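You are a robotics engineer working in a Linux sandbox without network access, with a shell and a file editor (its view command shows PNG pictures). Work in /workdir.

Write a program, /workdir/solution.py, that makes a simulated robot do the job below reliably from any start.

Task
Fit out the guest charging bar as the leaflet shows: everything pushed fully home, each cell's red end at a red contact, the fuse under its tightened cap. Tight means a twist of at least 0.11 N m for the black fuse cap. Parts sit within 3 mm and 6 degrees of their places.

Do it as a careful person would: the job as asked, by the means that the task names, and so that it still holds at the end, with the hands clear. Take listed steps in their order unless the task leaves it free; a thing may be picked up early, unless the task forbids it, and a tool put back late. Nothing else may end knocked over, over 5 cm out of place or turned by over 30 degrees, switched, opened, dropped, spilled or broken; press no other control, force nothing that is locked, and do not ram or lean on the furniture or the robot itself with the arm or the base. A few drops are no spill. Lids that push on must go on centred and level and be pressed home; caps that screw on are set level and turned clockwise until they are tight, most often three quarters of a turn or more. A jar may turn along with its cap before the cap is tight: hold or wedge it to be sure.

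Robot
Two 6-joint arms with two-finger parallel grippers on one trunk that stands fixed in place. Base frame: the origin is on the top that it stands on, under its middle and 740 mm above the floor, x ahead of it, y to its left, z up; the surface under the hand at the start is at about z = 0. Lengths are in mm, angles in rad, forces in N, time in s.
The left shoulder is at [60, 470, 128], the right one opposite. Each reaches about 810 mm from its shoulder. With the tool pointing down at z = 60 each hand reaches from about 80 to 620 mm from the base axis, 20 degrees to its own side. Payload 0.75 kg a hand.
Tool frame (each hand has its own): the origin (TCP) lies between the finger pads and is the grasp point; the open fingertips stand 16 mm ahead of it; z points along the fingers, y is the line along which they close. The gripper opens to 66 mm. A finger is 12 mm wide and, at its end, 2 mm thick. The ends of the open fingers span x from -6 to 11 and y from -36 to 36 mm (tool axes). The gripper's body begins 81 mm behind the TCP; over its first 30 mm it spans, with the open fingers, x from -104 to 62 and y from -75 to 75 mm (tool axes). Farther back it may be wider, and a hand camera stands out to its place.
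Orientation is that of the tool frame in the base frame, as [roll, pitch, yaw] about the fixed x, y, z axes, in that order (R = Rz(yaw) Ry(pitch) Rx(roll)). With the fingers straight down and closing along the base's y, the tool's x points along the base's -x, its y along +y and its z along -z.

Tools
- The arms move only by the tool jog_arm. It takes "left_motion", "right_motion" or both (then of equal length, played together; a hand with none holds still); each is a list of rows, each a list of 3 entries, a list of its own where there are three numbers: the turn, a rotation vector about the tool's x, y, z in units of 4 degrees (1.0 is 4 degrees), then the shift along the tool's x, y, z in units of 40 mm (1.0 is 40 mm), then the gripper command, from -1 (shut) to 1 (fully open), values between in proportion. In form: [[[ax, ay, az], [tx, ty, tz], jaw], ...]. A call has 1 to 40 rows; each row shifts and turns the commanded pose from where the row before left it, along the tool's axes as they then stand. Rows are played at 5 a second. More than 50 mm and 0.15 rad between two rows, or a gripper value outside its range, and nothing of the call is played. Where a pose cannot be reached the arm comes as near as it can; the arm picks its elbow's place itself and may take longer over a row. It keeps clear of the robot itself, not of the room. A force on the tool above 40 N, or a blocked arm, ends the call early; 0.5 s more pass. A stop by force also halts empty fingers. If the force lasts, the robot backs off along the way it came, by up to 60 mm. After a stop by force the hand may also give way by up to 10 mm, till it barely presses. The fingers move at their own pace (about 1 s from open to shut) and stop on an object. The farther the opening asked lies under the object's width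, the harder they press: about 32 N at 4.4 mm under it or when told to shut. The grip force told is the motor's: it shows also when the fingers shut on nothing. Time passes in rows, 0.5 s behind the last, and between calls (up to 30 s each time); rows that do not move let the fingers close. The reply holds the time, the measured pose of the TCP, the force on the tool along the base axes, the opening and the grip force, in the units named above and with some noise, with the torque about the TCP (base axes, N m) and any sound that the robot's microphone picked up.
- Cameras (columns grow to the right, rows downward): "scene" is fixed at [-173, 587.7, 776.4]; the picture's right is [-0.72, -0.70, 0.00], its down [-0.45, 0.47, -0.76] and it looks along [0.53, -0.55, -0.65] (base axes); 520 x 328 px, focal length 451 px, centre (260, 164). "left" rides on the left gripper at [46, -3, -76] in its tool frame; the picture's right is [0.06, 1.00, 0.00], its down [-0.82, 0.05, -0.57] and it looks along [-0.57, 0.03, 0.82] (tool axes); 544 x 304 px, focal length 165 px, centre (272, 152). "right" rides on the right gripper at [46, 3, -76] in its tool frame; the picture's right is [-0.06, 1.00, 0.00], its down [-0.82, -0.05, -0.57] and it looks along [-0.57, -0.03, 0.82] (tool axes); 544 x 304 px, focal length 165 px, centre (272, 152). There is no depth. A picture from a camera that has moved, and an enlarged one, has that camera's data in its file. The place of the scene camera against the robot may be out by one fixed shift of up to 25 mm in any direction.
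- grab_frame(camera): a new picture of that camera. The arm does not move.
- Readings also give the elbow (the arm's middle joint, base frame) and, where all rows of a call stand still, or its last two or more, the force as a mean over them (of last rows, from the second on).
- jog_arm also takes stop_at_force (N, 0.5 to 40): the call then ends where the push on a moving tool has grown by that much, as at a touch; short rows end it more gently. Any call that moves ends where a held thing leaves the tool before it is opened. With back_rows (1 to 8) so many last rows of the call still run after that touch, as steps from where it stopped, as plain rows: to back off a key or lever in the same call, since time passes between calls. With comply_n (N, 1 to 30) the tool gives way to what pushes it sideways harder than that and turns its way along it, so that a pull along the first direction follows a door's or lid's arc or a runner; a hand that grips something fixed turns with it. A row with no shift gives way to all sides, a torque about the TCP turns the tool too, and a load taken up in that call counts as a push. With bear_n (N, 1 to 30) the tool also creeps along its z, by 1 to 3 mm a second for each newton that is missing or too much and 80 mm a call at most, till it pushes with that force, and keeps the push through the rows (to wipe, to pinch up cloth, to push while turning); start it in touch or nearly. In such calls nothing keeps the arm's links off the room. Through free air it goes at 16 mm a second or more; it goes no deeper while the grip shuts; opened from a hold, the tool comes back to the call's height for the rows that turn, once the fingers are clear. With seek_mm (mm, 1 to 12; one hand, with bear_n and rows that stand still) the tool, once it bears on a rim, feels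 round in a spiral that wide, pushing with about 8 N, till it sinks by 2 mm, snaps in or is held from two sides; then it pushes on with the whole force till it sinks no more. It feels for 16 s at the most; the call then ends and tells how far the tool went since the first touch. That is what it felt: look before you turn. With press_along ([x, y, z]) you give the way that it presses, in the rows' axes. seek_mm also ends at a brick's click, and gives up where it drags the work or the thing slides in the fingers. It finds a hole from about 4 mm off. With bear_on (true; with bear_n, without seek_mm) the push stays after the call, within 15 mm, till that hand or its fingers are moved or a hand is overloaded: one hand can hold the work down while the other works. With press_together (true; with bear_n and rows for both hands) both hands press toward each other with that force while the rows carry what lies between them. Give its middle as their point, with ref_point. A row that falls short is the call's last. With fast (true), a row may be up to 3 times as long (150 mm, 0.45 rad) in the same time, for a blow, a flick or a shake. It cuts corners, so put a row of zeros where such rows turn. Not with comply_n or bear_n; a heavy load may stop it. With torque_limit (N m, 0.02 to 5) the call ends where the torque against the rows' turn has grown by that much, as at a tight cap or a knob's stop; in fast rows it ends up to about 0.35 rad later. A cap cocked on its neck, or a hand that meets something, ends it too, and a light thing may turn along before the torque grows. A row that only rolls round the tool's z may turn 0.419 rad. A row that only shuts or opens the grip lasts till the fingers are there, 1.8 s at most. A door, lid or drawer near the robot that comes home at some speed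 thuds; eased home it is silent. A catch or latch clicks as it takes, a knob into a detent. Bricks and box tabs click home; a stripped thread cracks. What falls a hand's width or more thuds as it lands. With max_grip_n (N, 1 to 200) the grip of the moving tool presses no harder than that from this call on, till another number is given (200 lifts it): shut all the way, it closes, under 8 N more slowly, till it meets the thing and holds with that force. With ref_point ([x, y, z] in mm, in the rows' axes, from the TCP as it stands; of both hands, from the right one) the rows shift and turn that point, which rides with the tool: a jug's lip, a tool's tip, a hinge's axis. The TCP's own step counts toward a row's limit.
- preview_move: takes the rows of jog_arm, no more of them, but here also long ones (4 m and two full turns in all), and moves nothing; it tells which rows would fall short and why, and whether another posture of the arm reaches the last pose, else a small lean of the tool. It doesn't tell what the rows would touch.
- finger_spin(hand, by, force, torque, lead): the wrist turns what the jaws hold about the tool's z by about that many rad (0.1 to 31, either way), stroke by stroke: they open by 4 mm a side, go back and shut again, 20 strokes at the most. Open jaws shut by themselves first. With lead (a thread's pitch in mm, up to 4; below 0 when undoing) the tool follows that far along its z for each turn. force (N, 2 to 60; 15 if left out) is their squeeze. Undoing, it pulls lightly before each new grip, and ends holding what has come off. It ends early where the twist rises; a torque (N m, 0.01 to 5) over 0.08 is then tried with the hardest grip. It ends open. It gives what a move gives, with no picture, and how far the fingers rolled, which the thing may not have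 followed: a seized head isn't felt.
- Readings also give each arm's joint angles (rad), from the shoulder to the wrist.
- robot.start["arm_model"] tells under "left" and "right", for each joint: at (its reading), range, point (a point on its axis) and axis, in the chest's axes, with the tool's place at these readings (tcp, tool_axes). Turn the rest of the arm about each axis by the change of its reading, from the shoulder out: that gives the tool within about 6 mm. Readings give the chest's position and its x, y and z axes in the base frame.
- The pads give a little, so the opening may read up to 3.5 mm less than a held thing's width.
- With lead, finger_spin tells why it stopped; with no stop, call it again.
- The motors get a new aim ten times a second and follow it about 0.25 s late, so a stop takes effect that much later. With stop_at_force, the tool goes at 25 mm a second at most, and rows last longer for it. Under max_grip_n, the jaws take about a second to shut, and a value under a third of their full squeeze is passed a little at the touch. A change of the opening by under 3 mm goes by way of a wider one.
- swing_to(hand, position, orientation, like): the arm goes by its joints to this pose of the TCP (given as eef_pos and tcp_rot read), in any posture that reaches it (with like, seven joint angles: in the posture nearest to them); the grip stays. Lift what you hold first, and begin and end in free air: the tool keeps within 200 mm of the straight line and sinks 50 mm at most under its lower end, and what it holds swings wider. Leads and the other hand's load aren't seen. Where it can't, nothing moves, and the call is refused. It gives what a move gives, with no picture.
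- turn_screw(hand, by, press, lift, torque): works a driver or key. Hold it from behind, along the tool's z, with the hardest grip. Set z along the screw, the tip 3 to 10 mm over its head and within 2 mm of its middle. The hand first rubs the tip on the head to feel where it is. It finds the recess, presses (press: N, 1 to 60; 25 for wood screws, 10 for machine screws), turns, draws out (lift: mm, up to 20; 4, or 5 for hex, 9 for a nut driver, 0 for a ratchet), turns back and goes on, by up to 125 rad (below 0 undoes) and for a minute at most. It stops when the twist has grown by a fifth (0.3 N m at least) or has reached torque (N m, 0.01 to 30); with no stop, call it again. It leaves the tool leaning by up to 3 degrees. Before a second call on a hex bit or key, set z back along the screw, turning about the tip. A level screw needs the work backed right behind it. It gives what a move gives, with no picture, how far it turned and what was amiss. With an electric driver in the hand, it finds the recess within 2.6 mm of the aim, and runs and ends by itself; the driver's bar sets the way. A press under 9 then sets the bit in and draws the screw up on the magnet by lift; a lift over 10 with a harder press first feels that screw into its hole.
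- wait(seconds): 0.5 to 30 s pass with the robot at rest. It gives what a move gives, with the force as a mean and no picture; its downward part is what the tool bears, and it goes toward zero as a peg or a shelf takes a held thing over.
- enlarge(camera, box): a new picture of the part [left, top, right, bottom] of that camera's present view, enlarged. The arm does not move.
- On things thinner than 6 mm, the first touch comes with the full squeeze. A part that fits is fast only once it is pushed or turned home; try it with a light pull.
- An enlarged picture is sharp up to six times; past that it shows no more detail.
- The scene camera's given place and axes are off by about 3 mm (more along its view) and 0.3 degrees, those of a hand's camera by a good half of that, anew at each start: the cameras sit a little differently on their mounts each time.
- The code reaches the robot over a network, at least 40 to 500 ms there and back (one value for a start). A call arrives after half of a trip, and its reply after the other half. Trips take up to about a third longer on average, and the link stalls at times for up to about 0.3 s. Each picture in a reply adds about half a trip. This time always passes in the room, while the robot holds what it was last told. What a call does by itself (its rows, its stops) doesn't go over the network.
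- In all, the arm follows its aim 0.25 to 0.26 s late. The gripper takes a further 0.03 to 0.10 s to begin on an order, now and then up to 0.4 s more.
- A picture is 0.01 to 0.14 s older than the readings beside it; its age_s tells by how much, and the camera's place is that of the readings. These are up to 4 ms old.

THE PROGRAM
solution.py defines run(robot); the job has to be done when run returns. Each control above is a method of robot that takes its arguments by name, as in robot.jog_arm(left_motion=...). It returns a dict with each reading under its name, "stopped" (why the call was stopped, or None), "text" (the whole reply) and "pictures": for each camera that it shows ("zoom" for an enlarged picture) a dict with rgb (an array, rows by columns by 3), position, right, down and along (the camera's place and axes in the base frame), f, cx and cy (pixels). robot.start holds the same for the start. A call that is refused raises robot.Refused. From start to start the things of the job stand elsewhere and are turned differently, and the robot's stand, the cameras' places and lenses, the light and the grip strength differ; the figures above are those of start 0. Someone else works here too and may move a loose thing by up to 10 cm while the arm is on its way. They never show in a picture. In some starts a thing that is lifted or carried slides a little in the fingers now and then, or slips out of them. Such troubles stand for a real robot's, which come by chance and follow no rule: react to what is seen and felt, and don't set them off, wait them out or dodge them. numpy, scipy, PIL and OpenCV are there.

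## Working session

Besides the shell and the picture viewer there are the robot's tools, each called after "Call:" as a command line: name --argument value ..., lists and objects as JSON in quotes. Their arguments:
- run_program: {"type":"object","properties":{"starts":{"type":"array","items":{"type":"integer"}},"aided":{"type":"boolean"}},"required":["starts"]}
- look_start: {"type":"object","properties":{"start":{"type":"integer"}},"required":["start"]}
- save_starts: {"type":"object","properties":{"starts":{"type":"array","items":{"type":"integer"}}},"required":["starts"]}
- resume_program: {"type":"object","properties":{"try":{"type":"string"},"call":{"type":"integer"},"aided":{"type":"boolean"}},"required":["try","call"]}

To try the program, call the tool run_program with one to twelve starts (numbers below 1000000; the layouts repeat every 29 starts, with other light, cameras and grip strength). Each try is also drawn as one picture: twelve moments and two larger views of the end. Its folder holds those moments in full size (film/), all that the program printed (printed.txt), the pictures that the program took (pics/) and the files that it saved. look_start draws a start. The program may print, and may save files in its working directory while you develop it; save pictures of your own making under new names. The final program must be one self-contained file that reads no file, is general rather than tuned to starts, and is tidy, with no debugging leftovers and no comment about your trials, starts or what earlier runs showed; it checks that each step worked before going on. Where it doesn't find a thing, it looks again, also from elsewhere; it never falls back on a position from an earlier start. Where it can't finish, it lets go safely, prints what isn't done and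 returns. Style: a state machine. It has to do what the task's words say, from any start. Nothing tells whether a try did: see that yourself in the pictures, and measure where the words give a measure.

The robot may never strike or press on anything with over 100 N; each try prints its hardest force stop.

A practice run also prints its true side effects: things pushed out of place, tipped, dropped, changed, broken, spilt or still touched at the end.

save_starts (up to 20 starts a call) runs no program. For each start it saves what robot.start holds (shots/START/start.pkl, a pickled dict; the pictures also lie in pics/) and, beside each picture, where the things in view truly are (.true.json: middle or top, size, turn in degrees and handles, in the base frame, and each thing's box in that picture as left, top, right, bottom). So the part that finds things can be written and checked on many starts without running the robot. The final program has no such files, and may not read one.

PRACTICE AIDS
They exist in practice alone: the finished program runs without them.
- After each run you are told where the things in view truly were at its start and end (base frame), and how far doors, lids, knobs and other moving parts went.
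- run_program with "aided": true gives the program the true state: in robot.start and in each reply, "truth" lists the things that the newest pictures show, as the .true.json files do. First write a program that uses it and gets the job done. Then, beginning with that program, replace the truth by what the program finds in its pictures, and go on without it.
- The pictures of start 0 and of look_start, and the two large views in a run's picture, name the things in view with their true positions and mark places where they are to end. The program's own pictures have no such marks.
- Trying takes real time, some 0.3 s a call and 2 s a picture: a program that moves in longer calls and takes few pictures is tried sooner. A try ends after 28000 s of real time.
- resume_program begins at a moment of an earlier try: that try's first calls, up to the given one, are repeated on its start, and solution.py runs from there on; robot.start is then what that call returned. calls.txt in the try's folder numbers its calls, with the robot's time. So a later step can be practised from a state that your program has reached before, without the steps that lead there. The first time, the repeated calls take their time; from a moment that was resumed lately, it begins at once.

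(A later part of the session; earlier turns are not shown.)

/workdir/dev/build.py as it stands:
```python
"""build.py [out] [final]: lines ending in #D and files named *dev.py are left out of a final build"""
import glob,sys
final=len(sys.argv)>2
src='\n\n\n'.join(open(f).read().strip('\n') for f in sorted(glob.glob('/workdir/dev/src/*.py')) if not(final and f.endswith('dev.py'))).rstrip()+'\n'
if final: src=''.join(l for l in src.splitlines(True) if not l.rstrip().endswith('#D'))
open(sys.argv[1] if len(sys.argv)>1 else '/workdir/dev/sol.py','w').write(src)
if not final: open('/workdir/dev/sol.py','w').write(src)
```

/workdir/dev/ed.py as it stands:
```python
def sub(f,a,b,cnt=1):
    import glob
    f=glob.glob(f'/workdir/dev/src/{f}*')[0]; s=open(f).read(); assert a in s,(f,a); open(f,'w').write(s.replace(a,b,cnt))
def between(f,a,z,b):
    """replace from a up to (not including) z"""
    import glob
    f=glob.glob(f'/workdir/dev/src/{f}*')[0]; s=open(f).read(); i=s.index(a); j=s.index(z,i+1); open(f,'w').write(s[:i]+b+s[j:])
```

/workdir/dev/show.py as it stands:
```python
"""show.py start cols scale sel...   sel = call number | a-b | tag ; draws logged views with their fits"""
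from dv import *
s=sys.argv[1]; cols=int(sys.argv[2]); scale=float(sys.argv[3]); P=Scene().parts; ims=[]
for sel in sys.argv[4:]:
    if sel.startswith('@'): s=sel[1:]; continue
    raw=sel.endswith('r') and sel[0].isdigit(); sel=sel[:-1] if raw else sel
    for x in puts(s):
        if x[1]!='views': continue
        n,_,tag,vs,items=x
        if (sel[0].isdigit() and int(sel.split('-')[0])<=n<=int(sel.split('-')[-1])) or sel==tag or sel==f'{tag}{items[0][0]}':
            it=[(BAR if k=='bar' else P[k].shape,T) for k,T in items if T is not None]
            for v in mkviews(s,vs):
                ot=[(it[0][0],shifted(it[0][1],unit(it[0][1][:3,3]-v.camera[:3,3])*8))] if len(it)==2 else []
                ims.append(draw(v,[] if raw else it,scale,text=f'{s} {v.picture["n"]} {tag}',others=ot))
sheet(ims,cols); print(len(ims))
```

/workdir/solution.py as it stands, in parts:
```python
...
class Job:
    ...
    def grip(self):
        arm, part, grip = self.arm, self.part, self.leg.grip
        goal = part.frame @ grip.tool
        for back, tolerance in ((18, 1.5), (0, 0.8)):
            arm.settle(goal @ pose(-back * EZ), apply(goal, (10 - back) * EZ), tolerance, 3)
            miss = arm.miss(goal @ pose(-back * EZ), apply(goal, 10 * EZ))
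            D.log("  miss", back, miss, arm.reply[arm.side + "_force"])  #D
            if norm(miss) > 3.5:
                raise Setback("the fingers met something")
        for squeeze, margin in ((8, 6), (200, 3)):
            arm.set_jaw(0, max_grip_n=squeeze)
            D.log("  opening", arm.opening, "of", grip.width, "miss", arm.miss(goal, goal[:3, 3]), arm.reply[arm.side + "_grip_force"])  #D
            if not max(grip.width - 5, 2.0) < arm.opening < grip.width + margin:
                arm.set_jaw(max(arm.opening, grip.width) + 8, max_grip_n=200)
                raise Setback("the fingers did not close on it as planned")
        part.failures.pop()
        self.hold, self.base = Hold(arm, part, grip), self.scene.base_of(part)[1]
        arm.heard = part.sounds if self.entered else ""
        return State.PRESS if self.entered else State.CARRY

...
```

```bash
cd /workdir/dev; awk '/== LOCATE yellow/{f=1} f' ../runs/025_start65/log.txt | grep -E "miss|opening|near|leg" | head -40; python3 show.py 025_start65 3 1.0 420 425 ; cat src/60_scene.py
```

```text
[420 824s] leg right w 60 tilt -29.05 tool [ 351.2 -142.4 24. 177.5 -1.5 -179.6] goal [ 188.3 -160.1 5.4 75.4 0. -60. ] False
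[423 833s] near [-0.4 -0.8 -0.8 -1.1 -1.3 0.1] 0.65 0.66 177.91 1.00
[425 835s] near [ 0.4 0.3 0. -0. -0.9 0.2] 0.68 0.75 168.55 0.99
[426 837s] miss 18 [ 0.59 -0.16 -0.22] [0.6, 1.0, 3.9]
[427 839s] miss 0 [-0.76 -0.16 -0.5 ] [1.1, 1.4, 4.3]
[428 841s] opening 51.20 of 60 miss [-1.06 0.39 0.69] 6.20
[434 849s] leg right w 59 tilt 48.01 tool [ 346.6 -135.7 24.8 175.8 15.4 -2.5] goal [190.7 -85.5 8.2 -80.7 15.6 76.7] False
[437 863s] near [ 1.1 2.1 -0. 0.2 0.2 0.1] 0.71 0.79 114.73 1.00
[439 866s] near [-0. -0.4 0.1 -0.1 0.1 0.1] 0.72 0.75 107.00 1.00
[440 868s] miss 18 [ 0.36 -0.62 -0.75] [1.3, 1.1, 4.3]
[443 872s] miss 0 [0.9 0.79 1.55] [-1.1, -0.6, -6.3]
[444 873s] opening 53.70 of 59 miss [ 0.17 0.16 -1.77] 3.10
[450 882s] leg right w 60 tilt 29.05 tool [ 348.1 -127.6 24. -176.9 1.4 1.1] goal [191. -80. 5.4 75.4 0. -90. ] False
[453 893s] near [-0. -0.1 0.6 -0.5 -0. 0.1] 0.77 0.73 129.44 1.00
[455 895s] near [ 0.2 -0.4 -0.4 -0.2 -0.1 0.1] 0.77 0.76 123.35 1.00
[456 897s] miss 18 [-0.3 1.14 -1.02] [1.6, 0.5, 5.3]
[458 900s] miss 0 [0.56 0.32 1.05] [-3.9, -5.0, -1.5]
[459 902s] opening 51.20 of 60 miss [ 0.57 -0.19 0.64] 6.50
[465 913s] leg right w 60 tilt -29.05 tool [ 351.6 -124.9 24.4 176.6 -0.6 179.6] goal [188.3 -70.7 5.4 72.1 -1.6 -61.1] False
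[468 923s] near [-1.4 0.5 -0.8 -0.8 -1.2 0.6] 0.71 0.71 181.00 0.98
[470 926s] near [ 0.2 -0.1 -0.3 -0.3 -0.6 0. ] 0.70 0.72 173.54 0.98
[471 928s] miss 18 [-0.5 -0.8 -1.57] [1.9, 1.1, 4.6]
[474 932s] miss 0 [0.06 0.49 0.81] [-0.1, 0.4, -6.3]
[475 934s] opening 51.00 of 60 miss [-1.04 0.49 -0.18] 6.20
[481 942s] leg right w 59 tilt 48.01 tool [ 348.4 -120.9 25. 176.3 13.9 -2.9] goal [191. -80.8 5.7 75.3 -2.2 -91.7] False
[484 955s] near [ 0.5 2.9 -0.3 -0.1 -0.1 0.1] 0.72 0.76 109.67 1.00
[486 957s] near [-0.2 -0. 0.1 -0.2 -0.4 0.3] 0.74 0.77 102.99 1.00
[487 959s] miss 18 [ 0.68 -0.31 -1.48] [0.8, -0.2, 4.8]
[489 962s] miss 0 [ 0.3 -0.64 -0.36] [-8.9, -9.4, -0.3]
[490 964s] opening 54.60 of 59 miss [-0.1 0.06 -1.45] 4.00
[491 965s] opening 50.00 of 59 miss [-1.91 0.67 -2.16] 24.60
[497 976s] leg right w 59 tilt -48.01 tool [ 354.6 -108.8 23.5 -174.6 -2.4 -175.5] goal [188.8 -70.1 8.2 81. -0.8 -60.7] False
[500 987s] near [-0.3 -1.9 -0.5 -0.4 -1. 0.4] 0.68 0.64 183.90 1.00
[502 989s] near [-0. -0.3 -0.1 -0.7 -0.6 0. ] 0.67 0.72 183.06 1.00
[503 991s] miss 18 [0.09 1.06 1.17] [-3.9, -5.5, 2.7]
[504 993s] miss 0 [-0.15 0.28 0.85] [1.8, 4.7, 6.2]
[505 994s] opening 58.70 of 59 miss [-0.23 0.67 1.36] 6.60
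[506 996s] opening 58.10 of 59 miss [-0.23 0.67 1.27] 22.70
[517 1015s] leg right w 20 tilt 60.00 tool [ 176.4 -76.6 19.8 -179.2 -15.5 29.7] goal [282.5 95.1 80. 0. 0. -89.8] True
[521 1031s] near [ 0.8 1.2 -0.1 -0.7 -0.3 0.4] 0.71 0.68 181.61 0.98
3


# ---------------------------------------------------------------- the parts and their grips

PAD_X = 2.75
AROUND = range(0, 180, 15)


@dataclass
class Grip:
    """The tool's pose in a part's frame, the width between the fingers, how little it is liked, and whether it can seat the part."""
    tool: np.ndarray
    width: float
    cost: float
    seats: bool = False

    def variants(self):
        """The grip itself, and shifted or turned so little that the pads still hold."""
        pads = pose((PAD_X, 0, 12))
        for roll, yaw, shift in itertools.product((0, 9, -9, 18, -18), (0, 10, -10), (0, 2.5, -2.5)):
            change = pose(shift * EX, turn(np.array([roll, 0, yaw]) * DEG))
            yield Grip(self.tool @ pads @ change @ inv(pads), self.width + (abs(roll) > 10),
                       self.cost + (roll / 10) ** 2 + (yaw / 10) ** 2 + abs(shift) / 4)

    @property
    def tilt(self):
        """The fingers' angle to the part's z; positive with the camera on the side of the pins."""
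        return np.arctan2(-self.tool[2, 0], -self.tool[2, 2])


def grips_across(bearings, width, height, beyond=6.0, cost=0.0, tilts=range(-130, 131, 10), pad=PAD_X, seats=True, aside=(0, 0)):
    """Grips that close square to the part's z on a point at that height, with the fingertips reaching somewhat beyond it."""
    grips = []
    for bearing, side, tilt in itertools.product(bearings, (1, -1), tilts):
        closing = turn(EZ * bearing * DEG) @ EX * side
        axes = axes_from(turn(-closing * tilt * DEG) @ -EZ, closing)
        grips.append(Grip(pose((*aside, height), axes) @ pose((-pad, 0, beyond - 16)), width, cost, seats))
    return grips


def grips_lengthwise(low, high, beyond, cost=2.0, bearings=range(0, 360, 15)):
    """Grips that close along the part's z, to get it out of a narrow place."""
    return [Grip(pose((low + high) / 2 * EZ, axes_from(turn(EZ * bearing * DEG) @ EX, side * EZ)) @ pose((-PAD_X, 0, beyond - 16)),
                 high - low, cost) for bearing in bearings for side in (1, -1)]


@dataclass(eq=False)
class Fitting:
    """How a part goes into its seat."""
    depth: float        # how far past their first meeting it is surely in
    slant: float        # how far the hand may lean, in degrees
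    forces: tuple       # the pushes that are tried, in N
    snaps: bool = True
    last: float = 18.0  # the hardest push after the snap


PLUG, USB, CLIP = Fitting(3.5, 81, (8, 16, 23, 29)), Fitting(2.2, 81, (8, 13, 18), last=14), Fitting(3.5, 31, (5, 10, 14))
DROP, SCREW = Fitting(3.5, 81, (4,), snaps=False), Fitting(2.0, 1, (4,), snaps=False)


@dataclass(eq=False)
class Part:
    """A part, its seat on its host or on the bar, and what is known of it so far."""
    name: str
    shape: Shape
    folds: int                  # how often it looks alike in a turn about its z; 0 is always
    patch: tuple                # the colour and size by which it is spotted
    grips: list
    rests: list                 # the ways up, in its own axes, in which it can be set on the table
    slot: np.ndarray            # its pose in the block when it is kept there
    seat: np.ndarray
    entry: float                # its height over the seat where the two first meet
    play: float                 # how far aside it may be there and still go in
    host: "Part" = None
    fitting: Fitting = PLUG
    best_tilt: float = 0.0      # the grip's tilt that shows the camera best how it meets its seat
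    least_support: float = 0.3  # what a close look must show of its edges
    frame: np.ndarray = None
    seated: bool = False
    setbacks: int = 0
    stopovers: int = 0
    doubts: int = 0             # how often it was seen not quite home
    sounds: str = ""            # what was heard as it was seated
    failures: list = field(default_factory=list)    # poses of the tool at which a grip did not serve
    ruled_out: list = field(default_factory=list)   # places where a close look did not show it

    def __post_init__(self):
        self.grips = [grip for grip in self.grips
                      if self.shape.distance(apply(grip.tool, both_fingers(INNER_FACE, grip.width))).min() > 0]

    def templates(self):
        return Templates(self.shape, self.folds)

    @property
    def middle(self):
        return apply(self.frame, self.shape.centre)

    def rule_out(self):
        """Forget the part's pose, and look for it elsewhere first."""
        self.ruled_out, self.frame = self.ruled_out[-3:] + [self.middle * (1, 1, 0) + 25 * EZ], None

    def nearest_alike(self, frame, other):
        """Of the poses that look like the first, the one nearest to the other."""
        between = frame[:3, :3].T @ other[:3, :3]
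        angle = np.arctan2(between[1, 0] - between[0, 1], between[0, 0] + between[1, 1])
        return frame @ spin(round(angle * self.folds / (2 * np.pi)) * 2 * np.pi / self.folds if self.folds else angle)

    def turned(self, frame, axes):
        """The pose turned about the middle of the part's body, along its own axes."""
        body = self.shape.solids[0].points.mean(0) if self.folds else self.shape.centre
        return frame @ pose(body, axes) @ pose(-body)

    def squared(self, frame):
        """The nearest pose that stands or lies flat."""
        upward = frame[2, :3]
        sides = np.eye(3) if self.folds else np.array([EZ, unit(upward * (1, 1, 0))])
        side = sides[np.argmax(np.abs(sides @ upward))]
        return self.turned(frame, turn_between(side * np.sign(side @ upward), upward))

    def mistakable(self, frame):
        """Poses that have nearly the same outline."""
        quarters = [EX * 2] + ([EZ, 2 * EZ, EX, -EX, EY, -EY] if self.folds else [])
        return [self.turned(frame, turn(quarter * np.pi / 2)) for quarter in quarters]


def leaflet_parts():
    """The parts in the order of the leaflet."""
    def socket(number):
        return pose((0, (3 - number) * PITCH, PLATE_TOP)) @ spin(90 * DEG)

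    def slot(x, y):
        return pose((x, y, BLOCK_TOP)) @ spin(90 * DEG)

    def box_grips(length, width, heights, beyond=6.0):
        return [grip for k, height in enumerate(heights) for bearing, size, cost in ((0, length, 0), (90, width, 0.2))
                for grip in grips_across([bearing], size, height, beyond, cost + 0.2 * k)]

    def beside_pins(height, beyond=-5):
        return grips_lengthwise(0, height, beyond, 4.0, (75, 90, 105, -75, -90, -105))

    grips = grips_across(AROUND, 6.3, 27, 3.5, tilts=range(-40, 41, 10)) + grips_lengthwise(0, 32, 2.3, 7.0) \
        + grips_across(AROUND, 6.3, 23, -1.8, 1.0, (-50, 50)) + grips_across(AROUND, 6.3, 16, 2.3, 1.0, (-90, 90))
    fuse = Part("fuse", fuse_shape(), 0, ("white", 9), grips, [EX], pose((0, -205, 4)), pose((0, HOLDER_Y, 29)), 18, 0.8, fitting=DROP)

    grips = grips_across(AROUND, 24, 16, tilts=[0], pad=0) + grips_lengthwise(0, 26, 2, 4.0) \
        + grips_across(AROUND, 24, 13, 4, 0.5, (-150, -142, -90, -38, -30, -15, 15, 30, 38, 90, 142, 150))
    cap = Part("fuse cap", cap_shape(), 0, ("black", 24), grips, [EZ, EX], None, pose((0, HOLDER_Y, 40)), 8, 0.8,
               fitting=SCREW, least_support=0.38)

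    grips = grips_across([90], 5, 12) + grips_across([0], 26, 13.5, 3, 1.2) + grips_across([0], 36, 1.25, 4, 2.0, seats=False)
    blank = Part("green blanking plug", blank_shape(), 2, ("green", 30), grips, [EZ], slot(-30, -140), socket(5), 19, 1.5)

    grips = grips_across([90], 50, 13) + grips_across([0], 62, 15, 3, 4.0) + beside_pins(24, -10) \
        + [grip for x in (-17.25, 17.25) for grip in grips_across([90], 45.2, 29, 3, 3.0, (-20, 0, 20), seats=False, aside=(x, 0))] \
        + [grip for x in (-18, 18) for grip in grips_across([90], 50, 15, 3, 2.0, range(-120, 121, 30), seats=False, aside=(x, 0))]
    silver = Part("silver battery charger", cell_charger_shape(), 1, ("red", 9), grips, [EZ, EX, -EX], slot(-30, -50), socket(4), 19, 1.5)

    grips = grips_across(AROUND, 14.4, 0, 4, tilts=(-120, -105, -90, -75, -60, 60, 75, 90, 105, 120)) \
        + [grip for along in (-16, -7, 7, 16) for grip in grips_across(AROUND, 14.4, along, 4, 0.5, (-90, 90))] \
        + grips_lengthwise(-25.25, 25.25, 3)
    cells = [Part("purple cell", cell_shape(), 0, ("purple", 20), grips, [EX], None, pose((0, y, 33.2), ALONG_X), 11.6, 1.1, silver, CLIP)
             for y in (-12.5, 12.5)]

    grips = box_grips(38, 36, (15, 20)) + beside_pins(28)
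    red = Part("red travel adaptor", adaptor_shape(), 2, ("red", 36), grips, [EX, EY, EZ], slot(-30, 40), socket(3), 19, 1.5)

    grips = box_grips(38, 26, (22, 30)) + beside_pins(40)
    black, white = (Part(colour + " USB charger", usb_charger_shape(colour), 2, (colour, 34), grips, [EX, EY], slot(-30, y),
                         socket(number), 19, 1.5, least_support=0.48) for colour, y, number in (("black", 115, 2), ("white", 190, 1)))

    grips = box_grips(28, 28, (16, 22)) + beside_pins(30)
    blue = Part("blue flat-pin charger", flat_pin_shape(), 2, ("blue", 28), grips, [EX, EY], slot(38, -5), pose(28 * EZ), 16, 1.0, red,
                best_tilt=20 * DEG)

    grips = grips_across([90], 12, 16) + grips_across([0], 20, 11, 3) + grips_across([0], 42, 49, 3, 1.5)
    fan = Part("teal mini fan", fan_shape(), 2, ("teal", 28), grips, [EY], slot(38, 75), pose(40 * EZ), 9, 0.6, black, USB, 35 * DEG)

    grips = box_grips(20, 12, (10,), 3) + grips_across(range(0, 180, 30), 28, 35.5, 5, 0.8) + grips_lengthwise(-9, 50, 4)
    light = Part("yellow night light", night_light_shape(), 2, ("yellow", 26), grips, [unit((0, 1, 0.26))], slot(38, 155), pose(40 * EZ),
                 9, 0.6, white, USB, 30 * DEG)
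    return [fuse, cap, blank, silver, *cells, red, black, white, blue, fan, light]


# ---------------------------------------------------------------- the room

def edge_points(corners, spacing):
    """Points along a closed polygon."""
    return np.vstack([np.linspace(a, b, int(norm(b - a) / spacing) + 2)[:-1] for a, b in zip(corners, np.roll(corners, -1, 0))])


def finger_points():
    sections = [(16, -3, 8.5, 0, 2), (-38, -20, 20, 4.5, 19), (-55, -25, 31, 4.5, 23), (-81, -25, 25, 4.5, 23)]
    rings = []
    for z in (16, 12, 7, 1, -6, -14, -23, -33, -44, -55, -68):
        low, high, inner, outer = (np.interp(-z, [-s[0] for s in sections], [s[k] for s in sections]) for k in range(1, 5))
        rings.append(edge_points(rectangle(high - low, outer - inner, z, (low + high) / 2, (inner + outer) / 2), 8 - z / 8))
    return np.vstack(rings)


def body_points():
    half = [(62, 25), (32, 75), (-35, 75), (-104, 28)]
    outline = np.array([(x, y, 0.0) for x, y in half + [(x, -y) for x, y in half[::-1]]])
    rings = [edge_points(outline * size, 14) - 80 * EZ for size in (0.2, 0.4, 0.6, 0.8, 1)]
    rings += [edge_points(outline, 18) - z * EZ for z in (100, 125)]
    return np.vstack(rings + [circle(12, -72, 46, count=6), lathe([(55, -155), (45, -190), (40, -230)], count=10)])


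FINGER_POINTS, BODY_POINTS = finger_points(), body_points()
FINGER_TIP = FINGER_POINTS[FINGER_POINTS[:, 2] > 10]
INNER_FACE = np.array([(x, 0.2 + 0.03 * back, 16 - back) for back in range(0, 55, 3)
                       for x in np.linspace(-3 - 0.33 * back, 8.5 + 0.23 * back, 7)])


def both_fingers(points, opening):
    one = points + EY * opening / 2
    return np.vstack([one, one * (1, -1, 1)])


def clearance(points, things, enough=25.0):
    """The least distance of the points from the table and the things, up to enough."""
    least = min(points[:, 2].min(), enough)
    low, high = points.min(0), points.max(0)
    for shape, frame in things:
        middle = apply(frame, shape.centre)
        if norm(np.clip(middle, low, high) - middle) < shape.radius + least:
            local = (points - frame[:3, 3]) @ frame[:3, :3]
            near = np.maximum(shape.low - local, local - shape.high).max(1) < least
            if near.any():
                least = min(least, float(shape.distance(local[near]).min()))
    return least


class Scene:
    """Where everything is believed to be."""

    def __init__(self):
        self.bar = self.block = None
        self.leaflets, self.clutter = [], []
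        self.parts = leaflet_parts()

    @property
    def loose(self):
        return [part for part in self.parts if not part.seated]

    def things(self, *without):
        """All but some parts or shapes, as (shape, pose)."""
        fixed = [(BAR, self.bar), (BLOCK, self.block), (TRUNK, np.eye(4))] + [(LEAFLET, frame) for frame in self.leaflets]
        fixed += [(shape, np.eye(4)) for shape in self.clutter]
        loose = [(part.shape, part.frame) for part in self.parts if part not in without]
        return [(shape, frame) for shape, frame in fixed + loose if frame is not None and shape not in without]

    def base_of(self, part):
        """What the part is seated on, as (shape, pose)."""
        return (BAR, self.bar) if part.host is None else (part.host.shape, part.host.frame)

    def seat_of(self, part):
        return self.base_of(part)[1] @ part.seat

    def places_of(self, part):
        """The poses in which the part reaches into something else."""
        return [base @ place for base, place in ((self.base_of(part)[1], part.seat), (self.block, part.slot))
                if base is not None and place is not None]
```

View /tmp/m.jpg

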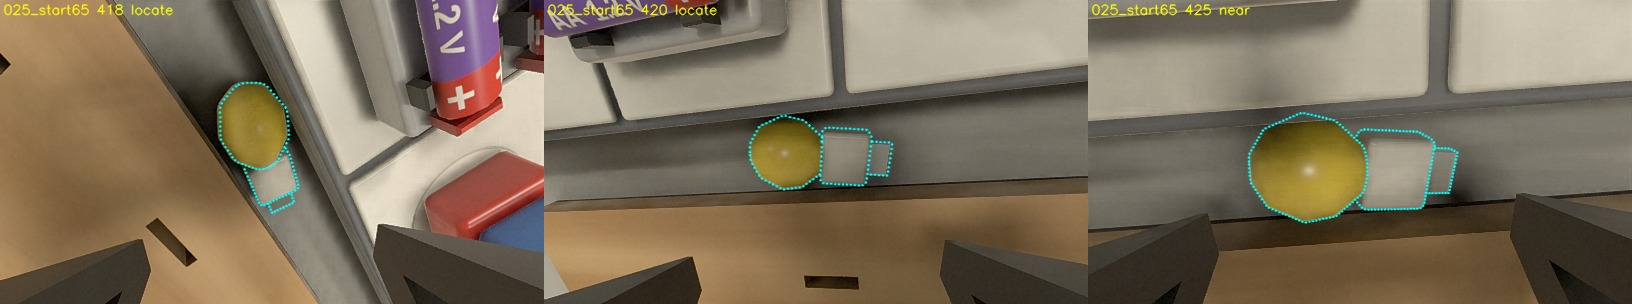

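```bash
cd /workdir/dev; cp -r src src_bak4; python3 - <<'E'
from ed import *
sub('80','''        for squeeze, margin in ((8, 6), (200, 3)):
''','''        slack = 5 if self.leg.seats else max(5, 0.18 * grip.width)
        for squeeze, margin in ((8, 6), (200, 3)):
''')
sub('80','max(grip.width - 5, 2.0) < arm.opening','max(grip.width - slack, 2.0) < arm.opening')
E
python3 build.py /workdir/solution.py final; python3 lint.py /workdir/solution.py; wc /workdir/solution.py; grep -n "#D\|D\.\(log\|views\)" /workdir/solution.py | head; head -30 /workdir/solution.py
```

```text
  2292  14019 113805 /workdir/solution.py
"""Fits out the guest charging bar as its leaflet shows.

Things are located by fitting their shapes to the edges in the hand cameras' pictures.
The fixed bar is the landmark on which the arms' readings are calibrated. A state machine
then finds, picks, inserts, presses and checks each part in the leaflet's order.
Lengths are in mm, angles in rad, and poses are 4 x 4 matrices.
"""
import enum
import functools
import heapq
import itertools
from dataclasses import dataclass, field

import cv2
import numpy as np
from scipy.spatial import ConvexHull
from scipy.spatial.transform import Rotation

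cv2.setNumThreads(1)

DEG = np.pi / 180
EX, EY, EZ = np.eye(3)


# ---------------------------------------------------------------- geometry

def norm(v):
    return np.linalg.norm(v, axis=-1)
```

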